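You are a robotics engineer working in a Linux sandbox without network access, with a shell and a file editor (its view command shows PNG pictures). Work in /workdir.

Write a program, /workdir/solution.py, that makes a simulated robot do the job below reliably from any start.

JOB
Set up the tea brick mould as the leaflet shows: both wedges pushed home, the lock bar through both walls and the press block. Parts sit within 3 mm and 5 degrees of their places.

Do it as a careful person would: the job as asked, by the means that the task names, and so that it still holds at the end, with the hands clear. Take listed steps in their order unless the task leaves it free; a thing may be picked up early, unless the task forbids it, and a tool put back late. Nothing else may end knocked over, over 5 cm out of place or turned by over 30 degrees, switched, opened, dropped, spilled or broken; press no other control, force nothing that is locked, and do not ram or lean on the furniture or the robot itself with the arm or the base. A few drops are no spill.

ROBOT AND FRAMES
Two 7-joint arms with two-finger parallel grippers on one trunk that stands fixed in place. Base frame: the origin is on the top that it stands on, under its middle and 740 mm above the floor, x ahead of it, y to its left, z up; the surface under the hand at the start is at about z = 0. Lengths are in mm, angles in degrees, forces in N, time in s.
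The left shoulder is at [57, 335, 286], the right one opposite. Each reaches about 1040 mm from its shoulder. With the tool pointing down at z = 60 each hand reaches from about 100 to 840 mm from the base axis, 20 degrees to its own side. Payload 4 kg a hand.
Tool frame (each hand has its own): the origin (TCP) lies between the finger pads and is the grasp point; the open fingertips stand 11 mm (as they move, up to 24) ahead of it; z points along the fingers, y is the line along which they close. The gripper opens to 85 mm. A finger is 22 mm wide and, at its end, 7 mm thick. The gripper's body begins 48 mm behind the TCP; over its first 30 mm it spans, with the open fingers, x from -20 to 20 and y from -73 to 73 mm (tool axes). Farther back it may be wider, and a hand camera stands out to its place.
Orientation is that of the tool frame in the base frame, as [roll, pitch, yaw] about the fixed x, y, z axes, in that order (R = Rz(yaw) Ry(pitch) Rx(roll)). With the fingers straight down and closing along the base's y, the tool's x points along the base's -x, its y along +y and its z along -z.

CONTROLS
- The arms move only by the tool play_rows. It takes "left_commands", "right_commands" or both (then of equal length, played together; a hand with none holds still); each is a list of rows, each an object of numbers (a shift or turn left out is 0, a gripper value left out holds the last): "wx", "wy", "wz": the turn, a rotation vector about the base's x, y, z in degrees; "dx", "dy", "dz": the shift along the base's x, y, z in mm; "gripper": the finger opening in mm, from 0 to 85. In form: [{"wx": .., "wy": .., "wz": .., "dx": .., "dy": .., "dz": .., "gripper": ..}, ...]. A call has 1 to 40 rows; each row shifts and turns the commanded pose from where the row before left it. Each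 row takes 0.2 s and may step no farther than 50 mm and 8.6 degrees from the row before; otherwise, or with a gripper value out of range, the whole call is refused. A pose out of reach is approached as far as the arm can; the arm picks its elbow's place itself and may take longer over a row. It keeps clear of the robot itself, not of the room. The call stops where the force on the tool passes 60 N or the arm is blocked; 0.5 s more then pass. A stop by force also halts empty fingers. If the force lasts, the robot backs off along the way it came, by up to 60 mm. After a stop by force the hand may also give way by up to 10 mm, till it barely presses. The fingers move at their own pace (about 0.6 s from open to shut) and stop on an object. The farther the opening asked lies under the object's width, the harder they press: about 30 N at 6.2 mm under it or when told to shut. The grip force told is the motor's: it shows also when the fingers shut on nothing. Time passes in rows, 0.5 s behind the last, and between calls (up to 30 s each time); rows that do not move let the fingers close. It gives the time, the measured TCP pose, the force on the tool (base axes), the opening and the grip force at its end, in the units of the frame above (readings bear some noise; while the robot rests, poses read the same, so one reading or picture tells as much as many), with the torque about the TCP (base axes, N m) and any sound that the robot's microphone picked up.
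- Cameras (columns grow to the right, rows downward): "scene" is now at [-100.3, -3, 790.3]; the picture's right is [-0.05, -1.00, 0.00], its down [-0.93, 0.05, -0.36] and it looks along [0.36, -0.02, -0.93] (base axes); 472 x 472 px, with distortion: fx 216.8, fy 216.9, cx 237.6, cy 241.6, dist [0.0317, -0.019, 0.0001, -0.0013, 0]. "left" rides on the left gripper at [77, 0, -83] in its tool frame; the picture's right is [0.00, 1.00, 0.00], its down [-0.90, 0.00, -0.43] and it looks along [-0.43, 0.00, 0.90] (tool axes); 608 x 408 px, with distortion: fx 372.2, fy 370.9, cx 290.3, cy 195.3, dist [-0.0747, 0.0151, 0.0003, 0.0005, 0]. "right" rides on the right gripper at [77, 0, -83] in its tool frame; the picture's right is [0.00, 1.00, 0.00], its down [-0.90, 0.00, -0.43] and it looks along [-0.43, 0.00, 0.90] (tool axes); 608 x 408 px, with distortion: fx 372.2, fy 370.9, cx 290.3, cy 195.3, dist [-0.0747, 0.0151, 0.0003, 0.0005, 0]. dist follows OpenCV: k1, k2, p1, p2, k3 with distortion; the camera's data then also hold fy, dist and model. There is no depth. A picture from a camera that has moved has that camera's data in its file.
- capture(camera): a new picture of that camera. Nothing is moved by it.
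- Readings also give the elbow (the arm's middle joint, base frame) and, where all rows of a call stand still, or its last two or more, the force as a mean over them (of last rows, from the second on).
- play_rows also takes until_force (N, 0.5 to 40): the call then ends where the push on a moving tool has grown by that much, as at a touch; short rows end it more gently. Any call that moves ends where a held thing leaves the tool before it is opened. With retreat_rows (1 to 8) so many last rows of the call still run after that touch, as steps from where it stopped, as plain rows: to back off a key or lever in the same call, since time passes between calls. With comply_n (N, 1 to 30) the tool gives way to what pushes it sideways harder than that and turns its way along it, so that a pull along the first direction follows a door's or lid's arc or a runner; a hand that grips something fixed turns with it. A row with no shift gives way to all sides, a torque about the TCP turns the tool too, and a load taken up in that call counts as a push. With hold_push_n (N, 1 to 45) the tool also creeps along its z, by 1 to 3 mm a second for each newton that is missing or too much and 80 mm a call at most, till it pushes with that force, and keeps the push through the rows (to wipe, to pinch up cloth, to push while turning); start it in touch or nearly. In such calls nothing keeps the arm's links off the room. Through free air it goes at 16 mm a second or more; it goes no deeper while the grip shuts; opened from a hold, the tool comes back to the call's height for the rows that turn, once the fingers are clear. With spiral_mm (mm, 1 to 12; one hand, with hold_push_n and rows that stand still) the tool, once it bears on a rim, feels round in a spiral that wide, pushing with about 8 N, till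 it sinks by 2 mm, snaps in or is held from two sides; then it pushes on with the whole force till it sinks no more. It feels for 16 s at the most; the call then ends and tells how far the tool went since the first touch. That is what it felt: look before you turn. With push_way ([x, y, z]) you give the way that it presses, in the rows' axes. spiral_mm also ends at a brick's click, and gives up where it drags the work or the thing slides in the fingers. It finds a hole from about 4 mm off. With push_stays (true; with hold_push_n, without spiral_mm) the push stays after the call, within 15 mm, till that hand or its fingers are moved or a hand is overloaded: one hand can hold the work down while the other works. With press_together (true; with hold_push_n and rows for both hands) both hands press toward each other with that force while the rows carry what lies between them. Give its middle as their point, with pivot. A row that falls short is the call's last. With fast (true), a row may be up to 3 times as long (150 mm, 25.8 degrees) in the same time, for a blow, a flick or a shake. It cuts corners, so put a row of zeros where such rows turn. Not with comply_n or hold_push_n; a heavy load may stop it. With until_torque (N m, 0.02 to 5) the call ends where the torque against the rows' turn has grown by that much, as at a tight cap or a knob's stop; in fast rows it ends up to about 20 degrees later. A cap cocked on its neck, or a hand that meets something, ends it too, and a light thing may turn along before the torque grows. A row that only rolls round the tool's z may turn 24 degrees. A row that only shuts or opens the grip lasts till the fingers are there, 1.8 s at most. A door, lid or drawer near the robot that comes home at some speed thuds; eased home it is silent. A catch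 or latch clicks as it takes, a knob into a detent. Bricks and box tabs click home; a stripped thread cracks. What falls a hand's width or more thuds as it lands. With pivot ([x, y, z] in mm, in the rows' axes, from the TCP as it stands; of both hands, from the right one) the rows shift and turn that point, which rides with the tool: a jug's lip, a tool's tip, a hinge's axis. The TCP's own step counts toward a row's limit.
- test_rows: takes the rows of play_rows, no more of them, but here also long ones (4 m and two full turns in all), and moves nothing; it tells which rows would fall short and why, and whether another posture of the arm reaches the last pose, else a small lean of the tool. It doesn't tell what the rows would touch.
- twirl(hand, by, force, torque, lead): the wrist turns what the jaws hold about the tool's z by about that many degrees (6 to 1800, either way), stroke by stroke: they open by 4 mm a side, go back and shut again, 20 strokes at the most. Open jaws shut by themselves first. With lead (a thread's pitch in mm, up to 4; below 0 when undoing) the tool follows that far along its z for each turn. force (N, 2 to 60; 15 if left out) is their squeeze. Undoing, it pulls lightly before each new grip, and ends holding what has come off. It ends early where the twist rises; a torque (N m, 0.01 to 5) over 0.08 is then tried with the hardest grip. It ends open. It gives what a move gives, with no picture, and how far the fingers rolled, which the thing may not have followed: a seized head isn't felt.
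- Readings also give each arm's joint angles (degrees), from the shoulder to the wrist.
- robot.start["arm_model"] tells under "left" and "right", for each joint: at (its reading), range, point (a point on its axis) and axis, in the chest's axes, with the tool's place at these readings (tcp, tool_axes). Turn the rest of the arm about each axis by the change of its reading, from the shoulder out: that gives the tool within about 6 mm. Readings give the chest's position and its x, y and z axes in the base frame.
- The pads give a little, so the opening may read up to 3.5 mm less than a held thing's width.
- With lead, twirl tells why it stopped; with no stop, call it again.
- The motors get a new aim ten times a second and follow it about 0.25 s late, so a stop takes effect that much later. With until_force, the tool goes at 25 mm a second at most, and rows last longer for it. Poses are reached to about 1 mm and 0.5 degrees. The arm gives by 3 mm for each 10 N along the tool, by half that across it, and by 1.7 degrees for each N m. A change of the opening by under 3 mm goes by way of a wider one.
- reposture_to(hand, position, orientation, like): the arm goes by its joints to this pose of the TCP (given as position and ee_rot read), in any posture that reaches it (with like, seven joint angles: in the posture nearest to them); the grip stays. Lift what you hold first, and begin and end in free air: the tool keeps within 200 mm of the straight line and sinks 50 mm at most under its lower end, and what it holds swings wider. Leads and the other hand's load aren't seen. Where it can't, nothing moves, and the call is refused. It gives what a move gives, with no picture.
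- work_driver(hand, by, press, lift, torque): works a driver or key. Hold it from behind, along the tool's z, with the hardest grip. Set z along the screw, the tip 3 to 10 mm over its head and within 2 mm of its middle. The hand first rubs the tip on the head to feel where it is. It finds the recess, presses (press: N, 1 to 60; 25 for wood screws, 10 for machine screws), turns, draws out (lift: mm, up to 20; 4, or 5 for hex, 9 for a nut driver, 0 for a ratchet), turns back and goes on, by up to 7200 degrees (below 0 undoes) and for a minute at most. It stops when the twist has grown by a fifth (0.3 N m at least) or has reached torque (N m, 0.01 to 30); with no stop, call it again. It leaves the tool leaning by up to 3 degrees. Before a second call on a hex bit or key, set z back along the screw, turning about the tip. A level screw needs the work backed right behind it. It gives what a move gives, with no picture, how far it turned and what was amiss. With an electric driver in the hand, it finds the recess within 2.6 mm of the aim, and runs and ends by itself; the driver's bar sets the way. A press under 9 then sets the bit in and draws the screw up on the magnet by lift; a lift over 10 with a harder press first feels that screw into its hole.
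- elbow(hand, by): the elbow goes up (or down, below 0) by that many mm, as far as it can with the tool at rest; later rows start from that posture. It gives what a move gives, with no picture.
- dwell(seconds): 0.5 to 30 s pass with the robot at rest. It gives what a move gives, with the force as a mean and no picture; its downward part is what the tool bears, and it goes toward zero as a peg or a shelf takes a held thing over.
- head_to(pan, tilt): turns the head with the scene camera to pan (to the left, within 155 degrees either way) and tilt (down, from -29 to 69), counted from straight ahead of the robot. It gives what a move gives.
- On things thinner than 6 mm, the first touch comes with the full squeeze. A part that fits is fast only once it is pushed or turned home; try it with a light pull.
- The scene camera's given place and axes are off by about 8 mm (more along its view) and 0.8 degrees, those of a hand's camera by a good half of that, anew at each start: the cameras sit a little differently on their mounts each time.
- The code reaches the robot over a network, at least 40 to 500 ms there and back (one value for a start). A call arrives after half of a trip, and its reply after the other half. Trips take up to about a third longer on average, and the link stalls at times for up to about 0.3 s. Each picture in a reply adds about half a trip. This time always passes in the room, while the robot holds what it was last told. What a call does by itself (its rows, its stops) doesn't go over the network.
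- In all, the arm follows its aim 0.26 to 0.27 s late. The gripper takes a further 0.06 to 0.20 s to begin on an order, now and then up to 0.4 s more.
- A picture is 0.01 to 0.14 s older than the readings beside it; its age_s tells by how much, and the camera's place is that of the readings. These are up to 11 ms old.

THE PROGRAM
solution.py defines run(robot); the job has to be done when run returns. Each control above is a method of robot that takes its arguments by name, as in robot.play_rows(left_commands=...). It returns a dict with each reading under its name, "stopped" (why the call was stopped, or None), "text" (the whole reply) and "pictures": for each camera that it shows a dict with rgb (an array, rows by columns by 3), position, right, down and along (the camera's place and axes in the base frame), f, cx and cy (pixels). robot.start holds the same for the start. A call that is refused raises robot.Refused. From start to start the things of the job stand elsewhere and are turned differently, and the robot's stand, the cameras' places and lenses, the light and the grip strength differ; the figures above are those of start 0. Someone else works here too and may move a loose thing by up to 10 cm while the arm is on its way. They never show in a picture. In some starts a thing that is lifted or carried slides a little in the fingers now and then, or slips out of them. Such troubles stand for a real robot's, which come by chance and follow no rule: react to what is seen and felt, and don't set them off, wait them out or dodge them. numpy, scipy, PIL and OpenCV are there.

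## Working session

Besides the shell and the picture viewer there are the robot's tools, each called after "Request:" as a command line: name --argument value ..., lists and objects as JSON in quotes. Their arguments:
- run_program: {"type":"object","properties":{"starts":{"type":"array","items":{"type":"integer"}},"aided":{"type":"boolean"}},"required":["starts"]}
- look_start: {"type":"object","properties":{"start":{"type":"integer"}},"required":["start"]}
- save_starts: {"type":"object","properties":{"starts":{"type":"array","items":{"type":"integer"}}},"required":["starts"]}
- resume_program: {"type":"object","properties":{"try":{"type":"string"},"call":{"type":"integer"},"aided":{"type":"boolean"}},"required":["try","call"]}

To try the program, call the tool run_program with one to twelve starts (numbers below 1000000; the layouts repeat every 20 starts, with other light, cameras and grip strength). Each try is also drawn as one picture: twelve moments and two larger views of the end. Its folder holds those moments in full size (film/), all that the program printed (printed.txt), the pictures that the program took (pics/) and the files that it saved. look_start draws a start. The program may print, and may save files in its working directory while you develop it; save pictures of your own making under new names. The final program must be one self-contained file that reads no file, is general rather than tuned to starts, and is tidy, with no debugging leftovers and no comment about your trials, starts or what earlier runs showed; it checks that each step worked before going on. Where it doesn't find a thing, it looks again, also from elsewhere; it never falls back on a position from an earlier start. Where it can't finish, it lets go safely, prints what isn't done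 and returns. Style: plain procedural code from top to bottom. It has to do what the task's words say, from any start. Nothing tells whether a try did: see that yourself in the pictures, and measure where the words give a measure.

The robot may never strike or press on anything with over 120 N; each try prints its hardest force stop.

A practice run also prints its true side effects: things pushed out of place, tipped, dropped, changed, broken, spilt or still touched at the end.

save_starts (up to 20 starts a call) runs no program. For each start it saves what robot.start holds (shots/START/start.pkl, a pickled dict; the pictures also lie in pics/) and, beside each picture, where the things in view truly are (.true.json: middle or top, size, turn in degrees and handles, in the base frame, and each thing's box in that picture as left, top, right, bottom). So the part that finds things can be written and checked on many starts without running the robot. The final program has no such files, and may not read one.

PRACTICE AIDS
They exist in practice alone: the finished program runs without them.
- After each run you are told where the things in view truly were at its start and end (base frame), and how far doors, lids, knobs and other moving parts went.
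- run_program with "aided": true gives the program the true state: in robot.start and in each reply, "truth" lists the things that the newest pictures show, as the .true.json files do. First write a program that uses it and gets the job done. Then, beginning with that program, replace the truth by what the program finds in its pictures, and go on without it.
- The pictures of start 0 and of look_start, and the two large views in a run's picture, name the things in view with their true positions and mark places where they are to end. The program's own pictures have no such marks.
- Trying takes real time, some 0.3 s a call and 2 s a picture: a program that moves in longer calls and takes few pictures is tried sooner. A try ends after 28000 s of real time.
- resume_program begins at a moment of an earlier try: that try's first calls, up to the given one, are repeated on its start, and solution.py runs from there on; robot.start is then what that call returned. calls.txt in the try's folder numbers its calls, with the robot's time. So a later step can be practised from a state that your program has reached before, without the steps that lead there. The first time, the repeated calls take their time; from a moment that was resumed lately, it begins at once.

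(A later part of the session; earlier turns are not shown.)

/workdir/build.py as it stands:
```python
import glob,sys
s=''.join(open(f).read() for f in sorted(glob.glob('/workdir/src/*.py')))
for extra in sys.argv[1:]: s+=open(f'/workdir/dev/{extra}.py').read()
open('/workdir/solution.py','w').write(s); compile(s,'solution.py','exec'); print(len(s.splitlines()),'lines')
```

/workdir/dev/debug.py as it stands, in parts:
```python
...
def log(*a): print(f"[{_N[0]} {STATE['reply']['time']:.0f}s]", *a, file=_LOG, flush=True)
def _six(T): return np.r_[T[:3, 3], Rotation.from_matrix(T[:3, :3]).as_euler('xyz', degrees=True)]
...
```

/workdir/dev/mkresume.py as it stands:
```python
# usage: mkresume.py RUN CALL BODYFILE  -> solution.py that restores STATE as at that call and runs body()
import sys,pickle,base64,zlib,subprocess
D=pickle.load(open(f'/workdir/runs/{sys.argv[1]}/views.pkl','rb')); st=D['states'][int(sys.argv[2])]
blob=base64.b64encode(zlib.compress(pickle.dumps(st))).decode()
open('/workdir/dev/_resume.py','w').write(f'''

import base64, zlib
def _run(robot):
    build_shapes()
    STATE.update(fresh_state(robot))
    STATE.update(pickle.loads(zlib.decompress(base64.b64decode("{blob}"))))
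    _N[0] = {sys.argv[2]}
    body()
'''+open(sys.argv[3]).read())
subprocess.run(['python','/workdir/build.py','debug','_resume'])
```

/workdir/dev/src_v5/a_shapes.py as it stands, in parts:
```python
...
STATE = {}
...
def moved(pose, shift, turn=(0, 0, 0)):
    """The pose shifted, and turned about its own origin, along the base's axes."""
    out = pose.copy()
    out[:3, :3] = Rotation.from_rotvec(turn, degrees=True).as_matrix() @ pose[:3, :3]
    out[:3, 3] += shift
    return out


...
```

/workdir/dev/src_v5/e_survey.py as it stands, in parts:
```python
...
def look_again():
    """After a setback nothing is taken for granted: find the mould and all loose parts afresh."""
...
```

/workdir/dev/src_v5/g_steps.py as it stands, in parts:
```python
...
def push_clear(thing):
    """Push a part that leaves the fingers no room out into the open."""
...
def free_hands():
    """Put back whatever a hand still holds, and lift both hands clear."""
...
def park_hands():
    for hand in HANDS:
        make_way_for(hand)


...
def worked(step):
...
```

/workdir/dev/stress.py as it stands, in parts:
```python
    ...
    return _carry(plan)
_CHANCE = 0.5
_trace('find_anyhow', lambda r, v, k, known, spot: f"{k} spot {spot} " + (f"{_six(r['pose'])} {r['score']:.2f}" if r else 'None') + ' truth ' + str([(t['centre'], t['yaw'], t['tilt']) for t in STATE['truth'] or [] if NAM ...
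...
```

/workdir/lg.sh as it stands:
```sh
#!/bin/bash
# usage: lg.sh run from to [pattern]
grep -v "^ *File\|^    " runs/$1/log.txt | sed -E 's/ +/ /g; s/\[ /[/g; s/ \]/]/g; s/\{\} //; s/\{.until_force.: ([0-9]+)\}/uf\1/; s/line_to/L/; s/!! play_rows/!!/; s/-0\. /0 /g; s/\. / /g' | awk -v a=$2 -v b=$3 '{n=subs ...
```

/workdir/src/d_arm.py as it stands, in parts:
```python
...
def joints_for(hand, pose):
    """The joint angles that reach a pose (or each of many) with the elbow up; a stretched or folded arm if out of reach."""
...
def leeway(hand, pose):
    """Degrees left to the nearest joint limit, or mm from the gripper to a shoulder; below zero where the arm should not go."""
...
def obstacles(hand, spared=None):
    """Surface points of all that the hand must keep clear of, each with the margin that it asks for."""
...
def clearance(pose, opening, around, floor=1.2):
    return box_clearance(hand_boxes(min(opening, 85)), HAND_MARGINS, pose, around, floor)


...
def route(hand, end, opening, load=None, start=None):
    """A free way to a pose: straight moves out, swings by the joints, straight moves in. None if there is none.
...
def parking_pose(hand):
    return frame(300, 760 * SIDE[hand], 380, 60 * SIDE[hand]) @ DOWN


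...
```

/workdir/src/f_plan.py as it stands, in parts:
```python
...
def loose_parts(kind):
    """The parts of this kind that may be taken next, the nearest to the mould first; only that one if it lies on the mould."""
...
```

```bash
cd /workdir && grep -c "push_clear" runs/*/log.txt | grep -v ":0"; grep -B1 -A14 "NO PLAN" runs/02[5-9]*/log.txt | grep "NO PLAN\|!!\|push_clear" | cut -c1-260 | head -30; ls dev/*.py
```

```text
runs/024_start60/log.txt:5
runs/024_start62/log.txt:4
runs/024_start66/log.txt:1
runs/024_start68/log.txt:6
runs/024_start70/log.txt:6
runs/024_start72/log.txt:2
runs/025_start70/log.txt:3
runs/026_start64/log.txt:7
runs/026_start69/log.txt:6
runs/026_start75/log.txt:2
runs/025_start70/log.txt:[329 1041s] next_carry ==== NO PLAN short wall[244.5 113.5  36.5  97.9   0.4 -96.6]
runs/025_start70/log.txt-[341 1117s] push_clear done
runs/025_start70/log.txt:[398 1323s] next_carry ==== NO PLAN short wall[244.4 125.   30.8  88.8   0.  -95.3]
runs/025_start70/log.txt-[410 1398s] push_clear done
runs/025_start70/log.txt:[466 1596s] next_carry ==== NO PLAN short wall[244.6 125.3  31.   88.8  -0.2 -95.1]
runs/025_start70/log.txt-[474 1648s] push_clear done
runs/026_start64/log.txt:[551 1938s] next_carry ==== NO PLAN long wall[271.2 -56.2   7.2  90.1   0.   -2.1]
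runs/026_start64/log.txt-[560 1995s] push_clear done
runs/026_start64/log.txt:[1023 3586s] next_carry ==== NO PLAN wedge[299.8  24.4  33.7  90.   -0.7 -87.7]
runs/026_start64/log.txt-[1031 3641s] push_clear done
runs/026_start64/log.txt:[1104 3922s] next_carry ==== NO PLAN wedge[276.1  25.4  33.8  89.7   0.5 -88.1]
runs/026_start64/log.txt-[1112 3987s] push_clear done
runs/026_start64/log.txt:[1220 4439s] next_carry ==== NO PLAN wedge[ 285.5 -146.1   -0.1    0.1   -0.1  149.7]
runs/026_start64/log.txt-[1220 4439s] push_clear done
runs/026_start64/log.txt:[1325 4905s] next_carry ==== NO PLAN wedge[ 285.7 -146.1   -0.4    0.1    0.1  149.8]
runs/026_start64/log.txt-[1325 4905s] push_clear done
runs/026_start64/log.txt:[1429 5392s] next_carry ==== NO PLAN wedge[ 285.5 -145.9   -0.7   -0.1   -0.4  149.4]
runs/026_start64/log.txt-[1429 5392s] push_clear done
runs/026_start64/log.txt:[1533 5844s] next_carry ==== NO PLAN wedge[ 285.6 -146.2   -0.2    0.3    0.1  149.7]
runs/026_start64/log.txt-[1533 5844s] push_clear done
runs/026_start69/log.txt:[330 993s] next_carry ==== NO PLAN wedge[ 340.    -8.4   34.4   91.     0.1 -179.8]
runs/026_start69/log.txt-[338 1048s] push_clear done
runs/026_start69/log.txt:[393 1235s] next_carry ==== NO PLAN wedge[ 323.8  -12.3   34.1   89.6    0.2 -174.8]
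runs/026_start69/log.txt-[401 1299s] push_clear done
runs/026_start69/log.txt:[456 1487s] next_carry ==== NO PLAN wedge[ 344.5  -10.1   34.2   90.5    0.2 -174.9]
runs/026_start69/log.txt-[467 1555s] push_clear done
runs/026_start69/log.txt:[523 1745s] next_carry ==== NO PLAN wedge[ 325.1  -12.1   33.7   88.8    0.  -174.8]
runs/026_start69/log.txt-[534 1811s] push_clear done
runs/026_start69/log.txt:[590 2005s] next_carry ==== NO PLAN wedge[347.1  -8.5  29.4 -82.7   0.2   5.3]
runs/026_start69/log.txt-[598 2060s] push_clear done
dev/_resume.py
dev/data.py
dev/debug.py
dev/ed.py
dev/g1.py
dev/geo.py
dev/handlook.py
dev/kin.py
dev/lib0.py
dev/m2.py
dev/measure.py
dev/mkresume.py
dev/one_part.py
dev/pull.py
dev/sheet.py
dev/show.py
dev/slips.py
dev/sol_020.py
dev/sol_021.py
dev/stress.py
dev/t1.py
dev/t10.py
dev/t2.py
dev/t3.py
dev/t4.py
dev/t5.py
dev/t6.py
dev/t7.py
dev/t8.py
dev/t9.py
dev/w1.py
dev/w2.py
dev/x_bar.py
dev/x_self.py
```

```bash
cd /workdir && cat dev/slips.py; for r in runs/0[12][0-9]_*; do [ -f $r/log.txt ] || continue; grep -H "SETBACK.*\(slipped\|shifted\)" $r/log.txt | grep -v "carry SETBACK.*slipped\|pick SETBACK" | sed 's/runs\///; s/\/log.txt//' | cut -c1-110; done | sort -u | awk '{print}' | tail -70
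```

```text
import sys,re,glob
# for each slip: time since the fingers closed, the control in which it was noticed, and how the part was found again
for f in sorted(sum((glob.glob(f'/workdir/runs/{r}*/log.txt') for r in sys.argv[1:]),[])):
    L=open(f).read().split('\n'); closed=None; seen=-1
    for i,l in enumerate(L):
        m=re.match(r'\[(\d+) (\d+)s\] (\w+) (.*)',l)
        if not m: continue
        if m[3]=='set_fingers' and m[4].startswith('0.0'): closed=int(m[2]),int(m[1])
        if m[3]=='fit_either_way': last=m[4]
        if 'slipped' in l and int(m[1])!=seen:
            seen=int(m[1]); kind=re.search('the (.*) slipped',l)[1]
            j=next((j for j in range(i,len(L)) if '] look_again' in L[j] and 'SETBACK' not in L[j]),len(L))
            got=[x.strip()[len(kind):] for x in L[j+1:j+10] if x.startswith('      '+kind)]
            print(re.sub(' +',' ',f"{f.split('/')[-2][4:]} {kind} +{int(m[2])-closed[0]}s +{int(m[1])-closed[1]} {m[3]} from {last[len(kind)+5:]} -> {got}").replace('-0. ','0 ').replace('. ',' '))
016_start1:[207 544s] travel SETBACK the wedge slipped out of the fingers
016_start1:[306 802s] travel SETBACK the press block slipped out of the fingers
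016_start1:[46 155s] travel SETBACK the plate slipped out of the fingers
016_start9:[333 892s] travel SETBACK the press block slipped out of the fingers
018_start9:[383 1022s] line_to SETBACK the lock bar slipped out of the fingers
018_start9:[383 1022s] travel SETBACK the lock bar slipped out of the fingers
019_start9:[381 1017s] line_to SETBACK the lock bar slipped out of the fingers
020_start26:[164 464s] travel SETBACK the short wall slipped out of the fingers
020_start26:[218 613s] travel SETBACK the wedge slipped out of the fingers
020_start26:[69 212s] travel SETBACK the long wall slipped out of the fingers
020_start28:[294 830s] travel SETBACK the wedge slipped out of the fingers
020_start28:[68 217s] line_to SETBACK the long wall slipped out of the fingers
020_start28:[68 217s] travel SETBACK the long wall slipped out of the fingers
021_start38:[190 483s] line_to SETBACK the wedge slipped out of the fingers
023_start51:[489 1950s] travel SETBACK the short wall slipped out of the fingers
023_start51:[519 2044s] travel SETBACK the short wall slipped out of the fingers
024_start63:[56 184s] travel SETBACK the plate slipped out of the fingers
024_start68:[45 156s] travel SETBACK the plate slipped out of the fingers
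024_start68:[492 1584s] travel SETBACK the short wall slipped out of the fingers
024_start68:[625 2005s] line_to SETBACK the short wall slipped out of the fingers
024_start68:[625 2005s] travel SETBACK the short wall slipped out of the fingers
024_start75:[128 446s] line_to SETBACK the plate slipped out of the fingers
024_start75:[194 689s] line_to SETBACK the plate slipped out of the fingers
024_start75:[532 1836s] travel SETBACK the long wall slipped out of the fingers
026_start68:[45 153s] travel SETBACK the plate slipped out of the fingers
026_start68:[603 1976s] travel SETBACK the short wall slipped out of the fingers
026_start68:[96 322s] line_to SETBACK the long wall slipped out of the fingers
026_start75:[1128 3828s] travel SETBACK the press block slipped out of the fingers
027_start80:[164 481s] travel SETBACK the short wall slipped out of the fingers
027_start81:[324 1002s] travel SETBACK the lock bar slipped out of the fingers
027_start81:[393 1282s] line_to SETBACK the lock bar slipped out of the fingers
027_start81:[393 1282s] travel SETBACK the lock bar slipped out of the fingers
027_start81:[45 182s] travel SETBACK the plate slipped out of the fingers
027_start83:[321 993s] carry SETBACK the press block has shifted in the fingers
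027_start83:[61 236s] line_to SETBACK the plate slipped out of the fingers
029_start93:[44 174s] travel SETBACK the plate slipped out of the fingers
029_start96:[179 569s] line_to SETBACK the short wall slipped out of the fingers
029_start96:[266 902s] travel SETBACK the short wall slipped out of the fingers
029_start96:[43 163s] line_to SETBACK the plate slipped out of the fingers
029_start96:[43 163s] travel SETBACK the plate slipped out of the fingers
029_start96:[488 1539s] line_to SETBACK the lock bar slipped out of the fingers
029_start96:[488 1539s] travel SETBACK the lock bar slipped out of the fingers
029_start97:[132 370s] travel SETBACK the short wall slipped out of the fingers
029_start97:[301 864s] travel SETBACK the wedge slipped out of the fingers
029_start97:[500 1499s] line_to SETBACK the press block slipped out of the fingers
029_start98:[163 476s] travel SETBACK the wedge slipped out of the fingers
029_start98:[313 943s] line_to SETBACK the press block slipped out of the fingers
029_start98:[313 943s] travel SETBACK the press block slipped out of the fingers
```

```bash
cd /workdir && python dev/slips.py 020 021 027 029 | cut -c1-200; grep "x\|X\|NONE\|Error" /tmp/t9a.txt; grep -c . /tmp/t9a.txt
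```

```text
start26 long wall +7s +3 travel from [ 414.8 -238.8 -0.2 0 0 -120.7] -> [' [ 422.2 -207.5 -0.2 0 0 -125 ] 0.83', ' [408.3 163.3 -0.2 0 0 -64.4] 0.83']
start26 short wall +9s +4 travel from [ 324.2 -358.2 -0.2 0 0 1.2] -> [' [ 433.6 -215 -0.2 0 0 60.5] 0.90']
start26 wedge +8s +3 travel from [324.8 228.7 -0.2 0 0 -89.1] -> [' [328.6 220.1 2.8 -82.5 0 -83.4] 0.85', ' [ 95.3 -236.5 -0.2 0 0 -172 ] 0.79']
start28 long wall +5s +2 line_to from [361.9 132.3 -0.2 0 0 -61.1] -> [' [ 366.7 -154.1 -0.2 0 0 -103.4] 0.79', ' [366.3 129.2 -0.2 0 0 -61.9] 0.72']
start28 wedge +8s +3 travel from [382.1 217.8 -0.2 0 0 -0.5] -> [' [389.8 169.9 2.8 -82.5 0 -25.8] 0.83']
start38 wedge +3s +1 line_to from [327 329.6 -0.2 0 0 -25.3] -> [' [326.5 330.1 -0.2 0 0 -25.8] 0.86']
start80 short wall +9s +3 travel from [455 310.2 -0.2 0 0 31.5] -> [' [450.8 318.3 4.7 89.6 0.2 19.9] 0.87']
start81 plate +14s +3 travel from [136.1 91.9 -0.2 0 0 -2.2] -> []
start81 lock bar +19s +4 travel from [429.1 8.6 -0.2 0 0 93.2] -> [' [ 416.8 -8 -0.3 -0.5 0.1 -105.2] 0.80']
start81 lock bar +6s +2 line_to from [ 417.1 -8 -0.3 -0.5 0.1 -105.2] -> [' [ 418.6 -8.1 -0.1 -0.7 0 -104.4] 0.79']
start83 plate +29s +7 line_to from [132.2 650.5 -0.2 0 0 40.6] -> []
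start93 plate +13s +3 travel from [161.2 42.4 -0.2 0 0 77.7] -> []
start96 plate +5s +2 line_to from [249.7 132.8 -0.2 0 0 162.6] -> []
start96 short wall +3s +1 line_to from [434.1 -65.3 -0.2 0 0 159.8] -> [' [433.1 -64.6 -0.3 0.3 0 -20.1] 0.87', ' [111.7 -44.1 0 0.3 0.2 -12.2] 0.85']
start96 short wall +12s +3 travel from [433.5 -64.4 -0.3 0.3 0 -20.1] -> [' [ 409.7 -3 0 -0.2 0.2 -122.2] 0.83', ' [111.7 -44 -0.7 -0.4 -0.1 167.8] 0.84']
start96 lock bar +5s +2 line_to from [ 267.6 -231.6 -0.2 0 0 171.2] -> [' [ 265.7 -231.4 -0.5 0.3 0.1 170.4] 0.88']
start97 short wall +8s +3 travel from [ 110.9 -208.4 -0.2 0 0 107.5] -> [' [ 121 -203.8 5.3 89.8 0 110.2] 0.90']
start97 wedge +8s +3 travel from [394.7 305.5 -0.2 0 0 0.4] -> [' [395.6 271 3.2 -82.5 0.5 -13.7] 0.89']
start97 press block +3s +1 line_to from [ 248.2 -181.6 -0.2 0 0 8.9] -> [' [ 243.3 -165.4 -0.4 0 0 8.6] 0.91']
start98 wedge +11s +3 travel from [ 370.5 -102.3 -0.2 0 0 108.4] -> [' [384.4 -64.5 -0.2 0.1 0.2 152.4] 0.86', ' [327.3 329.7 -0.2 0.2 0.2 -25.5] 0.83']
start98 press block +8s +3 line_to from [ 81 -241.7 -0.2 0 0 2.2] -> [' [ 120.1 -232.3 -0.4 0 0 -176 ] 0.82']
149 30 bed(214,-104,-86)  pl:l0 lo:l-1 lo:r0 sh:l-1 sh:r0 we:r1 we:l2 pr:l2 lo:NONE(push)
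159 28 bed(236,77,-179)  pl:r2 lo:l-1 lo:r-0 sh:r-1 sh:l-1 we:l1 we:r1 pr:l-1 lo:NONE(push)
49
```

```bash
cd /workdir && pkill -f dev/t9.py; sed -e "s|            pose = moved(end, back.*|            shift, turn = difference(tool_of(hand), end); f = _rng.uniform(0, 1) ** 1.3\n            pose = moved(tool_of(hand), f * shift + (0, 0, (1 - f) * max(shift[2], 0) * _rng.uniform(0.3, 1) + _rng.uniform(5, 25)), f * turn + _rng.normal(0, 5, 3))|" -e "s/^_CHANCE = 0.5/_CHANCE = 0.5/" dev/stress.py > dev/stress2.py && sed -n 8,22p dev/stress2.py && cat > dev/x_drag.py <<'E'
def body():
    _p = pushes
    def only_drags(thing): return (p for p in _p(thing) if p[3])
    globals()['pushes'] = only_drags
    for kind in ('plate', 'lock bar', 'short wall', 'wedge'):
        t = loose_parts(kind)[0]
        log('DRAG', kind, _six(t['pose']), next(only_drags(t))[2])
        worked(lambda: push_clear(t))
    free_hands(); look_again()
    park_hands()
E
grep -m1 "next_carry" runs/029_start95/log.txt | cut -c1-40
```

```text
    kind, hand = plan['thing']['kind'], plan['hand']
    step = parts_done()
    if 'seat' in plan['goal'] and step not in _dropped:
        _dropped.append(step)
        if _rng.random() < _CHANCE:
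            end = way_in(kind, plan['goal'], plan['grip'])[0]
            back = unit((tool_of(hand) - end)[:3, 3] * (1, 1, 0))
            shift, turn = difference(tool_of(hand), end); f = _rng.uniform(0, 1) ** 1.3
            pose = moved(tool_of(hand), f * shift + (0, 0, (1 - f) * max(shift[2], 0) * _rng.uniform(0.3, 1) + _rng.uniform(5, 25)), f * turn + _rng.normal(0, 5, 3))
            if route(hand, pose, plan['width'], STATE['load'][hand]) and leeway(hand, pose) > 0:
                travel(hand, pose)
                log('######## DROP', kind, _six(inv(the_bed()['pose']) @ plan['thing']['pose']))
                del STATE['load'][hand]; STATE['dropped'].add(kind)
                set_fingers(hand, plan['width'] + 7)
                raise Setback('deliberate drop')
[31 98s] next_carry ==== plate right gri
```

```bash
cd /workdir && python dev/mkresume.py 029_start95 31 dev/x_drag.py
```

```text
1795 lines
```

Request:
resume_program --try "029_start95" --call 31 --aided true

```text
start 95: the program ran to its end; ended at 918 s after 218 calls; force stops 0; side effects: none; picture: runs/030_start95/film.png
truly, at the start (base frame, mm): iron mould bed middle [278.0, -22.0, 19.0], turned -96.0 degrees; brass pattern plate middle [166.0, 233.0, 6.0], turned 122.0 degrees; long mould wall middle [342.0, 152.0, 36.0], turned -99.0 degrees; short mould wall middle [265.0, 214.0, 18.0], turned 143.0 degrees; dark wedge middle [322.0, 256.0, 19.0], turned -104.0 degrees; long mould wall middle [347.0, -278.0, 36.0], turned -93.0 degrees; short mould wall middle [399.0, -336.0, 18.0], turned 136.0 degrees; dark wedge middle [290.0, -345.0, 19.0], turned -146.0 degrees; press block middle [273.0, -218.0, 31.0], turned -67.0 degrees; steel lock bar middle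 [117.0, -46.0, 5.0], turned 176.0 degrees; brick mould leaflet middle [538.0, -47.0, 133.0], turned -92.0 degrees
truly, at the end (base frame, mm): iron mould bed middle [278.0, -22.0, 19.0], turned -96.0 degrees; brass pattern plate middle [150.0, 225.0, 6.0], turned 116.0 degrees; long mould wall middle [342.0, 152.0, 36.0], turned -99.0 degrees; short mould wall middle [255.0, 173.0, 18.0], turned 143.0 degrees; dark wedge middle [347.0, 292.0, 19.0], turned -104.0 degrees; long mould wall middle [347.0, -278.0, 36.0], turned -93.0 degrees; short mould wall middle [399.0, -336.0, 18.0], turned 136.0 degrees; dark wedge middle [290.0, -345.0, 19.0], turned -146.0 degrees; press block middle [273.0, -218.0, 31.0], turned -67.0 degrees; steel lock bar middle [141.0, -47.0, 5.0], turned 176.0 degrees; glass flask middle [245.0, -750.0, 60.0], turned -90.0 degrees; tea flask leaflet middle [489.0, -750.0, 133.0], turned -90.0 degrees; tea tin middle [240.0, 740.0, 34.0], turned 90.0 degrees; leaf basket middle [310.0, -880.0, 27.0], turned -90.0 degrees; bamboo flask cap middle [325.0, -635.0, 17.0], turned -90.0 degrees; grip sleeve middle [205.0, -615.0, 28.0], turned -90.0 degrees
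```

```bash
cd /workdir && python build.py debug stress2
```

```text
1806 lines
```

Request:
run_program --starts '[100,102,103,105,107,109,112,115]' --aided true

```text
start 100: the program ran to its end; ended at 582 s after 158 calls; force stops 0; side effects: none; picture: runs/031_start100/film.png
truly, at the start (base frame, mm): iron mould bed middle [194.0, 90.0, 19.0], turned 112.0 degrees; brass pattern plate middle [262.0, 268.0, 6.0], turned 53.0 degrees; long mould wall middle [364.0, 216.0, 36.0], turned -86.0 degrees; short mould wall middle [455.0, 310.0, 18.0], turned -59.0 degrees; dark wedge middle [410.0, 252.0, 19.0], turned 59.0 degrees; long mould wall middle [329.0, -112.0, 36.0], turned -96.0 degrees; short mould wall middle [386.0, -220.0, 18.0], turned 173.0 degrees; dark wedge middle [86.0, -236.0, 19.0], turned -134.0 degrees; press block middle [147.0, -75.0, 31.0], turned -179.0 degrees; steel lock bar middle [350.0, 43.0, 5.0], turned -158.0 degrees; brick mould leaflet middle [544.0, 60.0, 133.0], turned -90.0 degrees
truly, at the end (base frame, mm): iron mould bed middle [194.0, 90.0, 19.0], turned 112.0 degrees; brass pattern plate middle [194.0, 90.0, 21.0], turned -67.0 degrees; long mould wall middle [226.0, 103.0, 46.0], turned -67.0 degrees; short mould wall middle [455.0, 310.0, 18.0], turned -59.0 degrees; dark wedge middle [410.0, 252.0, 19.0], turned 59.0 degrees; long mould wall middle [275.0, -100.0, 8.0], turned -146.0 degrees; short mould wall middle [386.0, -220.0, 18.0], turned 173.0 degrees; dark wedge middle [86.0, -236.0, 19.0], turned -134.0 degrees; press block middle [147.0, -75.0, 31.0], turned -179.0 degrees; steel lock bar middle [350.0, 43.0, 5.0], turned -158.0 degrees; brick mould leaflet middle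 [544.0, 60.0, 133.0], turned -90.0 degrees; flask collar middle [300.0, -435.0, 15.0], turned -90.0 degrees
Setback: deliberate drop
Setback: deliberate drop
Setback: no free way for the right hand
Setback: no free way for the right hand
Setback: no free way for the right hand
Setback: no free way for the right hand
Setback: no free way for the right hand
Setback: no free way for the right hand
Not done: long wall, short wall, short wall, wedge, wedge, press block, lock bar
Setback: no free way for the right hand

start 102: the program ran to its end; ended at 2235 s after 624 calls; force stops 0; side effects: none; picture: runs/031_start102/film.png
truly, at the start (base frame, mm): iron mould bed middle [330.0, -111.0, 19.0], turned 107.0 degrees; brass pattern plate middle [138.0, 71.0, 6.0], turned -93.0 degrees; long mould wall middle [357.0, 72.0, 36.0], turned -72.0 degrees; short mould wall middle [433.0, 133.0, 18.0], turned -74.0 degrees; dark wedge middle [280.0, 30.0, 19.0], turned 127.0 degrees; long mould wall middle [410.0, -328.0, 36.0], turned -91.0 degrees; short mould wall middle [267.0, -444.0, 18.0], turned 132.0 degrees; dark wedge middle [204.0, -328.0, 19.0], turned 54.0 degrees; press block middle [56.0, -174.0, 31.0], turned 31.0 degrees; steel lock bar middle [452.0, -18.0, 5.0], turned -4.0 degrees; brick mould leaflet middle [598.0, -72.0, 133.0], turned -88.0 degrees; flask collar middle [350.0, -585.0, 15.0], turned -90.0 degrees; bamboo flask cap middle [375.0, -685.0, 17.0], turned -90.0 degrees
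truly, at the end (base frame, mm): iron mould bed middle [330.0, -112.0, 19.0], turned 107.0 degrees; long mould wall middle [364.0, -102.0, 46.0], turned -73.0 degrees; short mould wall middle [344.0, -158.0, 36.0], turned -73.0 degrees; dark wedge middle [283.0, -127.0, 37.0], turned 107.0 degrees; long mould wall middle [297.0, -122.0, 46.0], turned 107.0 degrees; short mould wall middle [316.0, -66.0, 36.0], turned 107.0 degrees; dark wedge middle [379.0, -97.0, 37.0], turned -73.0 degrees; press block middle [330.0, -112.0, 71.0], turned -73.0 degrees; steel lock bar middle [331.0, -112.0, 66.0], turned -74.0 degrees; tea tin lid middle [290.0, 690.0, 81.0], turned 90.0 degrees; glass flask middle [295.0, -800.0, 60.0], turned -90.0 degrees; tea tin middle [290.0, 690.0, 34.0], turned 90.0 degrees; grip sleeve middle [255.0, -665.0, 28.0], turned -90.0 degrees; bamboo flask cap middle [375.0, -685.0, 17.0], turned -90.0 degrees; tea flask leaflet middle [539.0, -800.0, 133.0], turned -90.0 degrees; flask collar middle [350.0, -585.0, 15.0], turned -90.0 degrees
Setback: deliberate drop
Setback: deliberate drop
Setback: deliberate drop
Setback: deliberate drop
The mould is set up.

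start 103: the program ran to its end; ended at 1751 s after 564 calls; force stops 0; side effects: none; picture: runs/031_start103/film.png
truly, at the start (base frame, mm): iron mould bed middle [214.0, 427.0, 19.0], turned -77.0 degrees; brass pattern plate middle [133.0, 651.0, 6.0], turned 40.0 degrees; long mould wall middle [350.0, 634.0, 36.0], turned -98.0 degrees; short mould wall middle [422.0, 506.0, 18.0], turned -110.0 degrees; dark wedge middle [274.0, 605.0, 19.0], turned 166.0 degrees; long mould wall middle [283.0, 189.0, 36.0], turned -62.0 degrees; dark wedge middle [430.0, 445.0, 19.0], turned -177.0 degrees; press block middle [127.0, 139.0, 31.0], turned -33.0 degrees; steel lock bar middle [352.0, 423.0, 5.0], turned 12.0 degrees; flask collar middle [350.0, -85.0, 15.0], turned -90.0 degrees; brick mould leaflet middle [594.0, 459.0, 133.0], turned -87.0 degrees; bamboo flask cap middle [375.0, -185.0, 17.0], turned -90.0 degrees; grip sleeve middle [255.0, -165.0, 28.0], turned -90.0 degrees; tea flask leaflet middle [539.0, -300.0, 133.0], turned -90.0 degrees; glass flask middle [295.0, -300.0, 60.0], turned -90.0 degrees
truly, at the end (base frame, mm): iron mould bed middle [214.0, 427.0, 19.0], turned -77.0 degrees; long mould wall middle [181.0, 419.0, 46.0], turned 103.0 degrees; long mould wall middle [248.0, 434.0, 46.0], turned -77.0 degrees; short mould wall middle [226.0, 380.0, 36.0], turned -77.0 degrees; dark wedge middle [263.0, 438.0, 37.0], turned -76.0 degrees; press block middle [214.0, 426.0, 71.0], turned -77.0 degrees; steel lock bar middle [215.0, 426.0, 66.0], turned -77.0 degrees
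Setback: deliberate drop
Setback: deliberate drop
Setback: deliberate drop
The mould is set up.

start 105: the program ran to its end; ended at 2003 s after 628 calls; force stops 0; side effects: none; picture: runs/031_start105/film.png
truly, at the start (base frame, mm): iron mould bed middle [314.0, -122.0, 19.0], turned -89.0 degrees; brass pattern plate middle [278.0, 145.0, 6.0], turned -149.0 degrees; long mould wall middle [453.0, 68.0, 36.0], turned -95.0 degrees; short mould wall middle [330.0, 42.0, 18.0], turned -55.0 degrees; dark wedge middle [125.0, -12.0, 19.0], turned 66.0 degrees; long mould wall middle [432.0, -323.0, 36.0], turned -66.0 degrees; short mould wall middle [179.0, -210.0, 18.0], turned -47.0 degrees; dark wedge middle [217.0, -6.0, 19.0], turned -161.0 degrees; press block middle [297.0, -370.0, 31.0], turned -152.0 degrees; steel lock bar middle [431.0, -106.0, 5.0], turned -15.0 degrees; brick mould leaflet middle [598.0, -107.0, 133.0], turned -90.0 degrees; flask collar middle [350.0, -585.0, 15.0], turned -90.0 degrees; bamboo flask cap middle [375.0, -685.0, 17.0], turned -90.0 degrees; grip sleeve middle [255.0, -665.0, 28.0], turned -90.0 degrees
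truly, at the end (base frame, mm): iron mould bed middle [314.0, -122.0, 19.0], turned -89.0 degrees; brass pattern plate middle [314.0, -123.0, 21.0], turned -89.0 degrees; long mould wall middle [348.0, -122.0, 46.0], turned -89.0 degrees; short mould wall middle [315.0, -170.0, 36.0], turned -89.0 degrees; dark wedge middle [364.0, -121.0, 37.0], turned -89.0 degrees; long mould wall middle [280.0, -122.0, 46.0], turned 91.0 degrees; short mould wall middle [313.0, -73.0, 36.0], turned -89.0 degrees; dark wedge middle [264.0, -123.0, 37.0], turned 91.0 degrees; press block middle [352.0, -347.0, 31.0], turned -173.0 degrees; steel lock bar middle [431.0, -106.0, 5.0], turned -15.0 degrees; flask collar middle [350.0, -585.0, 15.0], turned -90.0 degrees; tea tin lid middle [290.0, 690.0, 81.0], turned 90.0 degrees; grip sleeve middle [255.0, -665.0, 28.0], turned -90.0 degrees; tea tin middle [290.0, 690.0, 34.0], turned 90.0 degrees; bamboo flask cap middle [375.0, -685.0, 17.0], turned -90.0 degrees; brick mould leaflet middle [598.0, -107.0, 133.0], turned -90.0 degrees
Setback: deliberate drop
Setback: the fingers did not close on the plate
Setback: deliberate drop
Setback: deliberate drop
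Setback: deliberate drop
Setback: deliberate drop
Setback: no free way for the right hand
Setback: no free way for the right hand
Setback: no free way for the right hand
Setback: no free way for the right hand
Setback: no free way for the right hand
Setback: no free way for the right hand
Not done: press block, lock bar
Setback: no free way for the right hand

start 107: the program ran to its end; ended at 5042 s after 1347 calls; force stops 0; side effects: none; picture: runs/031_start107/film.png
truly, at the start (base frame, mm): iron mould bed middle [266.0, 76.0, 19.0], turned -94.0 degrees; brass pattern plate middle [15.0, 127.0, 6.0], turned 134.0 degrees; long mould wall middle [284.0, 272.0, 36.0], turned -65.0 degrees; short mould wall middle [346.0, 215.0, 18.0], turned 3.0 degrees; dark wedge middle [142.0, 32.0, 19.0], turned -32.0 degrees; long mould wall middle [275.0, -126.0, 36.0], turned -84.0 degrees; short mould wall middle [382.0, -78.0, 18.0], turned 171.0 degrees; dark wedge middle [188.0, -159.0, 19.0], turned -156.0 degrees; press block middle [84.0, -211.0, 31.0], turned -98.0 degrees; steel lock bar middle [377.0, 66.0, 5.0], turned -175.0 degrees; brick mould leaflet middle [544.0, 60.0, 133.0], turned -90.0 degrees; flask collar middle [300.0, -435.0, 15.0], turned -90.0 degrees
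truly, at the end (base frame, mm): iron mould bed middle [266.0, 76.0, 19.0], turned -94.0 degrees; brass pattern plate middle [266.0, 77.0, 21.0], turned 86.0 degrees; long mould wall middle [300.0, 75.0, 46.0], turned -94.0 degrees; short mould wall middle [269.0, 125.0, 36.0], turned 87.0 degrees; long mould wall middle [231.0, 79.0, 46.0], turned 86.0 degrees; short mould wall middle [263.0, 29.0, 36.0], turned -93.0 degrees; dark wedge middle [29.0, 26.0, 6.0], turned 178.0 degrees; press block middle [84.0, -211.0, 31.0], turned -98.0 degrees; steel lock bar middle [377.0, 66.0, 5.0], turned -175.0 degrees; leaf basket middle [310.0, -780.0, 27.0], turned -90.0 degrees; glass flask middle [245.0, -650.0, 60.0], turned -90.0 degrees; tea flask leaflet middle [489.0, -650.0, 133.0], turned -90.0 degrees; bamboo flask cap middle [325.0, -535.0, 17.0], turned -90.0 degrees; grip sleeve middle [205.0, -515.0, 28.0], turned -90.0 degrees
Setback: the fingers did not close on the plate
Setback: deliberate drop
Setback: deliberate drop
Setback: the fingers met something on their way to the long wall
Setback: deliberate drop
Setback: deliberate drop
Setback: the wedge lay where no grip brings it to its seat
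Setback: the wedge lay where no grip brings it to its seat
Setback: no loose wedge is to be seen
Setback: no loose wedge is to be seen
Setback: no loose wedge is to be seen
Setback: no loose wedge is to be seen
Not done: wedge, press block, lock bar

start 109: the program ran to its end; ended at 1124 s after 300 calls; force stops 0; side effects: none; picture: runs/031_start109/film.png
truly, at the start (base frame, mm): iron mould bed middle [330.0, 9.0, 19.0], turned -174.0 degrees; brass pattern plate middle [295.0, 237.0, 6.0], turned 56.0 degrees; long mould wall middle [412.0, 198.0, 36.0], turned -80.0 degrees; short mould wall middle [187.0, 158.0, 18.0], turned -155.0 degrees; dark wedge middle [356.0, 333.0, 19.0], turned 62.0 degrees; long mould wall middle [394.0, -160.0, 36.0], turned -76.0 degrees; short mould wall middle [414.0, -295.0, 18.0], turned 119.0 degrees; dark wedge middle [233.0, -260.0, 19.0], turned 19.0 degrees; press block middle [153.0, 30.0, 31.0], turned 56.0 degrees; steel lock bar middle [293.0, -163.0, 5.0], turned -71.0 degrees; brick mould leaflet middle [575.0, 37.0, 133.0], turned -85.0 degrees
truly, at the end (base frame, mm): iron mould bed middle [330.0, 9.0, 19.0], turned -174.0 degrees; brass pattern plate middle [330.0, 9.0, 21.0], turned 6.0 degrees; long mould wall middle [483.0, 351.0, 65.0], turned 62.0 degrees; short mould wall middle [187.0, 158.0, 18.0], turned -155.0 degrees; long mould wall middle [327.0, 43.0, 46.0], turned 6.0 degrees; short mould wall middle [414.0, -295.0, 18.0], turned 119.0 degrees; dark wedge middle [233.0, -260.0, 19.0], turned 19.0 degrees; press block middle [153.0, 30.0, 31.0], turned 56.0 degrees; steel lock bar middle [293.0, -163.0, 5.0], turned -71.0 degrees; brick mould leaflet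 middle [575.0, 37.0, 133.0], turned -85.0 degrees; tea tin middle [290.0, 790.0, 34.0], turned 90.0 degrees
Setback: deliberate drop
Setback: deliberate drop
Setback: no free way for the right hand
Setback: no free way for the right hand
Setback: no free way for the right hand
Setback: no free way for the right hand
Setback: no free way for the right hand
Setback: no free way for the right hand
Not done: long wall, short wall, short wall, wedge, wedge, press block, lock bar
Setback: no free way for the right hand

start 112: the program ran to its end; ended at 2666 s after 806 calls; force stops 0; side effects: none; picture: runs/031_start112/film.png
truly, at the start (base frame, mm): iron mould bed middle [273.0, 11.0, 19.0], turned -89.0 degrees; brass pattern plate middle [238.0, 197.0, 6.0], turned -107.0 degrees; long mould wall middle [391.0, 218.0, 36.0], turned -118.0 degrees; short mould wall middle [231.0, 360.0, 18.0], turned 62.0 degrees; dark wedge middle [432.0, -2.0, 19.0], turned 38.0 degrees; long mould wall middle [427.0, -237.0, 36.0], turned -113.0 degrees; short mould wall middle [119.0, 50.0, 18.0], turned -68.0 degrees; dark wedge middle [109.0, -199.0, 19.0], turned 155.0 degrees; press block middle [113.0, -78.0, 31.0], turned 30.0 degrees; steel lock bar middle [315.0, -168.0, 5.0], turned -7.0 degrees; brick mould leaflet middle [594.0, 10.0, 133.0], turned -90.0 degrees
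truly, at the end (base frame, mm): iron mould bed middle [273.0, 11.0, 19.0], turned -89.0 degrees; long mould wall middle [239.0, 11.0, 46.0], turned 91.0 degrees; short mould wall middle [274.0, -37.0, 36.0], turned -89.0 degrees; dark wedge middle [223.0, 10.0, 37.0], turned 91.0 degrees; long mould wall middle [307.0, 12.0, 46.0], turned -89.0 degrees; short mould wall middle [272.0, 59.0, 36.0], turned 91.0 degrees; dark wedge middle [324.0, 12.0, 37.0], turned -89.0 degrees; press block middle [273.0, 11.0, 71.0], turned -89.0 degrees; steel lock bar middle [274.0, 11.0, 66.0], turned -89.0 degrees; glass flask middle [295.0, -700.0, 60.0], turned -90.0 degrees; leaf basket middle [360.0, -830.0, 27.0], turned -90.0 degrees; tea flask leaflet middle [539.0, -700.0, 133.0], turned -90.0 degrees; grip sleeve middle [255.0, -565.0, 28.0], turned -90.0 degrees; bamboo flask cap middle [375.0, -585.0, 17.0], turned -90.0 degrees
Setback: deliberate drop
Setback: deliberate drop
Setback: deliberate drop
Setback: deliberate drop
Setback: deliberate drop
The mould is set up.

start 115: the program ran to its end; ended at 5033 s after 1504 calls; force stops 0; side effects: none; picture: runs/031_start115/film.png
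truly, at the start (base frame, mm): iron mould bed middle [278.0, -22.0, 19.0], turned -96.0 degrees; brass pattern plate middle [166.0, 233.0, 6.0], turned 122.0 degrees; long mould wall middle [342.0, 152.0, 36.0], turned -99.0 degrees; short mould wall middle [265.0, 214.0, 18.0], turned 143.0 degrees; dark wedge middle [322.0, 256.0, 19.0], turned -104.0 degrees; long mould wall middle [347.0, -278.0, 36.0], turned -93.0 degrees; short mould wall middle [399.0, -336.0, 18.0], turned 136.0 degrees; dark wedge middle [290.0, -345.0, 19.0], turned -146.0 degrees; press block middle [273.0, -218.0, 31.0], turned -67.0 degrees; steel lock bar middle [117.0, -46.0, 5.0], turned 176.0 degrees; brick mould leaflet middle [538.0, -47.0, 133.0], turned -92.0 degrees; flask collar middle [300.0, -535.0, 15.0], turned -90.0 degrees
truly, at the end (base frame, mm): iron mould bed middle [278.0, -22.0, 19.0], turned -96.0 degrees; brass pattern plate middle [278.0, -21.0, 21.0], turned 84.0 degrees; long mould wall middle [312.0, -25.0, 46.0], turned -96.0 degrees; short mould wall middle [283.0, 27.0, 36.0], turned 85.0 degrees; dark wedge middle [228.0, -16.0, 37.0], turned 85.0 degrees; long mould wall middle [244.0, -18.0, 46.0], turned 84.0 degrees; short mould wall middle [274.0, -69.0, 36.0], turned -95.0 degrees; press block middle [272.0, -162.0, 18.0], turned 1.0 degrees; steel lock bar middle [117.0, -46.0, 5.0], turned 176.0 degrees; glass flask middle [245.0, -750.0, 60.0], turned -90.0 degrees; tea flask leaflet middle [489.0, -750.0, 133.0], turned -90.0 degrees; tea tin middle [240.0, 740.0, 34.0], turned 90.0 degrees; leaf basket middle [310.0, -880.0, 27.0], turned -90.0 degrees; bamboo flask cap middle [325.0, -635.0, 17.0], turned -90.0 degrees; grip sleeve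 middle [205.0, -615.0, 28.0], turned -90.0 degrees; flask collar middle [300.0, -535.0, 15.0], turned -90.0 degrees
Setback: deliberate drop
Setback: deliberate drop
Setback: deliberate drop
Setback: deliberate drop
Setback: deliberate drop
Setback: the fingers met something on their way to the wedge
Setback: the fingers met something on their way to the wedge
Setback: the fingers met something on their way to the wedge
Setback: deliberate drop
Setback: the wedge slipped out of the fingers
Setback: deliberate drop
Setback: the press block lay where no grip brings it to its seat
Setback: the press block lay where no grip brings it to its seat
Setback: the press block lay where no grip brings it to its seat
Setback: the press block lay where no grip brings it to its seat
Setback: the press block lay where no grip brings it to its seat
Setback: the press block lay where no grip brings it to its seat
Not done: press block, lock bar
```

```bash
cd /workdir; for s in 100 105 109; do n=$(grep -m1 "no free way" runs/031_start$s/log.txt | sed -E 's/^\[([0-9]+) .*/\1/'); echo "== $s $n"; W=200 ./lg.sh 031_start$s $((n-16)) $((n+2)) | head -24; done
```

```text
== 100 158
[142 537s] L (1,) uf4 err [-0.4 -0.1 0.1 -0.2 -0.1 0.1] F [0.4, -0.1, -1.1] op 14.7
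[143 540s] L (1,) uf4 err [-0.3 0.4 -0.2 -0.2 -0.1 0.1] F [-1.3, -0.4, -0.5] op 14.7
[144 540s] !! touch [0.0, 0.4, -0.3] []
[144 542s] L (1,) uf6 err [-0.1 0.1 4.5 -0.1 0.1 -0.] F [0.0, 0.4, -0.3] op 14.7
[145 544s] set_fingers 21.8 -> 21.4 grip 0.0 F [-0.2, -0.9, 0.8]
[146 548s] L (5,) uf12 err [0.2 0.2 0 0 0 0.] F [-0.2, 1.0, 0.7] op 21.4
[147 548s] check_mould 0.82 bed [194.2 90.1 112.4] pl[0 0.3 0.1 0.1 0 0.3]
[147 548s] check_seat long wall 0.85 colour 0.80 [0 -0.2 0 -0.3 0 0.3]
[147 548s] carry True
[147 548s] next_carry ==== long wall right grip [0 0 68.7 180 0 180.] roll 0 op 31 cost -1.0 seat 0
[148 556s] set_fingers 30.8 -> 30.5 grip 0.1 F [0.1, 0.1, -0.2]
[149 558s] travel right [328.9 -111.3 146.5 -180 0 83.7] dq 2
[150 558s] fit_either_way long wall 0.89 [328.6 -112.2 -0.2 0 0 -96.1]
[151 561s] L (5,) uf6 err [0.1 0.3 0.3 -0.4 -0.2 0.] F [-0.5, -0.2, 0.7] op 30.5
[152 565s] L (5,) uf6 err [0.6 0.5 0.3 -0.2 -0.2 -0.2] F [1.2, -0.2, 1.0] op 30.5
[153 566s] L (5,) uf6 err [0.5 0.3 0.1 -0.2 -0.2 -0.2] F [0.4, 0.2, -0.5] op 30.5
[154 568s] set_fingers 0.0 -> 14.6 grip 21.9 F [0.1, -0.8, 0.2]
[155 572s] L (5,) uf12 err [-0.4 -0.5 -0.4 0 0 0.] F [0.2, -0.1, -1.4] op 14.6
[155 572s] pick True
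[156 575s] L () err [-0.3 0.4 0.4 0 0 0.] F [0.0, -0.7, -0.8] op 14.6
[157 580s] travel right [277 -53.5 165.3 172.8 0.5 29.] dq 0
[157 580s] ######## DROP long wall [-173.5 -22.7 96.9 7.2 -0.2 96.9]
[158 582s] set_fingers 21.8 -> 21.5 grip 0.0 F [0.4, 0.5, -0.6]
[158 582s] travel SETBACK no free way for the right hand
== 105 628
[612 1966s] L (5,) uf5 err [-0.4 -0.5 0.1 0 0 0.] F [0.5, -0.9, 0.0] op 0.0
[613 1966s] !! touch [0.3, 0.4, 1.8] []
[613 1970s] L (2,) uf28 err [0.9 0 13.7 0 0 0.] F [0.3, 0.4, 1.8] op 0.0
[614 1971s] L (3,) err [-0.6 -0.1 -0.1 0 0 0.] F [1.0, 0.4, -0.8] op 0.0
[615 1971s] !! touch [0.5, -0.3, 0.7] []
[615 1973s] L (1,) uf4 err [0.2 0.1 3.6 0 0 0.] F [0.5, -0.3, 0.7] op 0.0
[616 1977s] L (5,) uf12 err [-0.3 -0.5 -0.1 0 0 0.] F [-0.1, 0.4, -0.2] op 0.0
[617 1977s] check_mould 0.91 bed [313.3 -122.1 91.] sh[-0.5 -0.4 0 0 0 -0.5] we[0.5 -0.4 0 0 0 -0.1]
[617 1977s] carry True
[617 1977s] next_carry ==== press block right grip [2.6 0 62.5 180 10 0.] roll 0 op 30 cost 0.9 seat 0
[618 1982s] set_fingers 29.7 -> 29.9 grip 0.0 F [-0.2, 0.7, -0.9]
[619 1985s] travel right [311.8 -362.4 139.1 -180 10 28.] dq 1
[620 1985s] fit_either_way press block 0.91 [297.5 -369.7 -0.2 0 0 27.9]
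[621 1987s] L (5,) uf6 err [0 0 0.4 0.1 -0.3 -0.] F [-0.3, 0.9, 0.2] op 29.9
[622 1991s] L (5,) uf6 err [-1 0.2 -0.2 0.1 -0.3 -0.] F [0.6, 0.4, -0.6] op 29.9
[623 1992s] L (5,) uf6 err [0 -0.4 -0.1 -0.3 0.2 0.] F [-0.1, -0.2, -0.1] op 29.9
[624 1994s] set_fingers 0.0 -> 14.1 grip 41.3 F [-0.3, -0.7, 0.2]
[625 1996s] L (5,) uf12 err [-0.6 0 0.1 0 0 0.] F [0.1, 0.1, -0.8] op 14.1
[625 1996s] pick True
[626 2000s] L () err [0.2 -0.4 -0.4 0 0 0.] F [-0.2, -0.5, -1.8] op 14.1
[627 2001s] travel right [299.3 -367.8 179 176.2 3 26.9] dq 2
[627 2001s] ######## DROP press block [-246.9 11.9 116.8 -3.8 -7.3 -63.5]
[628 2001s] !! None [-0.4, 1.0, -0.6] ['heard: thud']
[628 2002s] set_fingers 20.7 -> 20.5 grip 0.0 F [-0.4, 1.0, -0.6]
== 109 300
[285 1079s] L (5,) uf6 err [-0.8 0.7 0.4 -0.1 0 -0.] F [0.1, -0.2, 0.3] op 85.1
[286 1082s] L (5,) uf6 err [0.3 1.1 0.1 -0.1 0 -0.] F [-0.5, -0.1, -0.7] op 85.1
[287 1084s] L (5,) uf6 err [0.9 0.8 -0.2 -0.1 0 -0.] F [-0.1, 0.8, -0.5] op 85.1
[288 1086s] set_fingers 0.0 -> 72.0 grip 19.5 F [0.0, 0.1, -0.3]
[289 1088s] L (5,) uf12 err [0.4 0.4 -0.7 0 0.1 0.] F [0.0, -0.2, -1.0] op 72.0
[289 1088s] pick True
[290 1096s] L () err [0 -0.5 -0.8 0 0 0.] F [0.2, 0.4, -0.6] op 72.0
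[291 1098s] L () err [-0.3 -0.5 0.9 0 0 0.] F [-0.3, 0.3, -1.3] op 72.0
[292 1098s] !! REFUSED reposture_to {'hand': 'right', 'position': [569.0463077327859, 350.61748307319436, 190.70898733361992], 'orientation': [-179.99999999999986, 70.00174261694711, -179.999999999999
[295 1111s] L () err [-0.4 0.1 -0.6 -0.2 0.1 -0.1] F [0.0, 1.0, -0.7] op 72.0
[295 1111s] travel right [479 350.6 190.7 180 70 180.] dq 2
[296 1111s] check_load 0.70 in_hand [41.4 -35.8 23.9 90 23.6 -179.8]
[297 1116s] L (5,) uf4 err [0.4 -0.2 1.8 -0.2 0.1 -0.1] F [-0.6, -0.6, -1.2] op 72.0
[298 1116s] !! touch [0.2, -1.1, -0.6] []
[298 1119s] L (1,) uf3 err [-0.5 0.2 6.1 -0.1 0 0.] F [0.2, -1.1, -0.6] op 72.0
[299 1120s] set_fingers 78.8 -> 79.8 grip 0.0 F [0.0, -0.4, -0.1]
[300 1124s] L (5,) uf12 err [0.1 0.2 -1 0 0 0.] F [-0.5, -0.4, 0.1] op 79.8
[300 1124s] carry False
[300 1124s] next_carry ==== long wall left grip [35.3 0 63.5 180 50 0.] roll 0 op 31 cost 5.5 stage [485.3 350.2 -0.2 0 0 120.]
[300 1124s] travel SETBACK no free way for the right hand
[300 1124s] pick SETBACK no free way for the right hand
[300 1124s] travel SETBACK no free way for the right hand
[300 1124s] look_again SETBACK no free way for the right hand
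[300 1124s] travel SETBACK no free way for the right hand
```

```bash
cd /workdir && export OMP_NUM_THREADS=1 OPENBLAS_NUM_THREADS=1; cat dev/t8.py; cat > /tmp/q.py <<'E'
exec(open('/workdir/dev/data.py').read())
def six(T): return np.r_[T[:3, 3], Rotation.from_matrix(T[:3, :3]).as_euler('xyz', degrees=True)].round(0)
D=pickle.load(open('/workdir/runs/031_start109/views.pkl','rb')); STATE.update(D['states'][300])
h='right'; q=STATE['aim'][h]; print(six(q), joints_for(h,q).round(), leeway(h,q))
for t in STATE['things']: print(t['kind'],six(t['pose']))
ar=obstacles(h)
for dz in (0,30,60,100,150,200):
    print(dz,[ (float(round(clearance(moved(q,(dx,dy,dz)),80,ar,-50),1)), int(leeway(h,moved(q,(dx,dy,dz))))) for dx,dy in ((0,0),(-70,0),(90,0),(0,70),(0,-70))])
L=STATE['leaflets']; print(L[L[:,2]<1][::4,:2].tolist())
print(route(h,parking_pose(h),80,None,q))
E
python /tmp/q.py
```

```text
exec(open('/workdir/dev/data.py').read())
def six(T): return np.round(np.r_[T[:3, 3], Rotation.from_matrix(T[:3, :3]).as_euler('xyz', degrees=True)])
import warnings; warnings.simplefilter('ignore')
for a in sys.argv[1:]:
    run,_,n=a.partition(':')
    D=pickle.load(open(f'/workdir/runs/{run}/views.pkl','rb')); STATE.update(D['states'][int(n)] if n else D['state']); STATE['failed']={h:[] for h in HANDS}
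    map_strangers(); kind=ORDER[parts_done()]
    for step in range(6):
        t0=time.time(); ch=loose_parts(kind); p=next_carry(ch)
        if p:
            print(a,kind,f'{time.time()-t0:.0f}s',p['hand'],'grip',six(p['grip']),p['roll'],p['opening'],round(p['cost'],1),'seat' if 'seat' in p['goal'] else six(p['goal']['pose']),flush=True)
            if 'seat' in p['goal']: break
            p['thing']['pose']=p['goal']['pose']
        else:
            t1=time.time(); q=next(pushes(ch[0]),None)
            print(a,kind,f'{t1-t0:.0f}s no plan; push {time.time()-t1:.0f}s',q and (q[0],six(q[1]),q[2].round(),q[3]),'from',centre_of(ch[0]).round(),flush=True)
            if not q: break
            ch[0]['pose']=moved(ch[0]['pose'],q[2]-5*unit(q[2]))
[ 479.  351.  182. -179.   66. -179.] [79. 72.  0. 39. 71. 72. 75.] 21.990441675079524
bed [331.  10.  -0.   0.  -0.   6.]
plate [331.   9.  15.  -0.   0.   6.]
long wall [327.  44.  10.  -0.   0.   5.]
press block [153.  30.  -0.  -0.   0.  55.]
short wall [187. 158.  -0.   0.   0. 115.]
short wall [ 414. -295.   -0.   -0.   -0.   29.]
wedge [357. 333.  -0.  -0.   0.  62.]
wedge [ 233. -260.   -0.    0.   -0.   19.]
lock bar [ 293. -162.   -0.    0.   -0.   19.]
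long wall [485. 315.  65. -90. -90.   0.]
0 [(5.2, 21), (-25.0, 17), (10.1, 11), (14.4, -13), (5.4, 24)]
30 [(-2.0, 19), (-25.0, 17), (24.6, 10), (3.0, -13), (1.7, 24)]
60 [(-9.0, 17), (-25.0, 17), (30.0, 8), (-5.8, -13), (-2.9, 24)]
100 [(-18.7, 14), (-25.0, 17), (30.0, 2), (-18.8, -13), (-0.7, 23)]
150 [(-25.0, 8), (-25.0, 13), (30.0, -13), (-25.0, -13), (11.0, 19)]
200 [(-25.0, 0), (-25.0, 5), (30.0, -13), (-25.0, -13), (25.0, 14)]
[[537.5, -1000.0], [497.5, -960.0], [457.5, -920.0], [442.5, -880.0], [442.5, -840.0], [442.5, -800.0], [442.5, -760.0], [442.5, -720.0], [442.5, -680.0], [442.5, -640.0], [442.5, -600.0], [442.5, -560.0], [442.5, -520.0], [497.5, -170.0], [492.5, -130.0], [487.5, -90.0], [487.5, -50.0], [482.5, -10.0], [477.5, 30.0], [477.5, 70.0], [472.5, 110.0], [467.5, 150.0], [467.5, 190.0], [467.5, 230.0], [397.5, 660.0], [397.5, 700.0], [397.5, 740.0], [297.5, 780.0], [297.5, 820.0], [297.5, 860.0], [342.5, 900.0], [342.5, 940.0], [297.5, 980.0]]
None<sys>:0: UserWarning: Gimbal lock detected. Setting third angle to zero since it is not possible to uniquely determine all angles.
```

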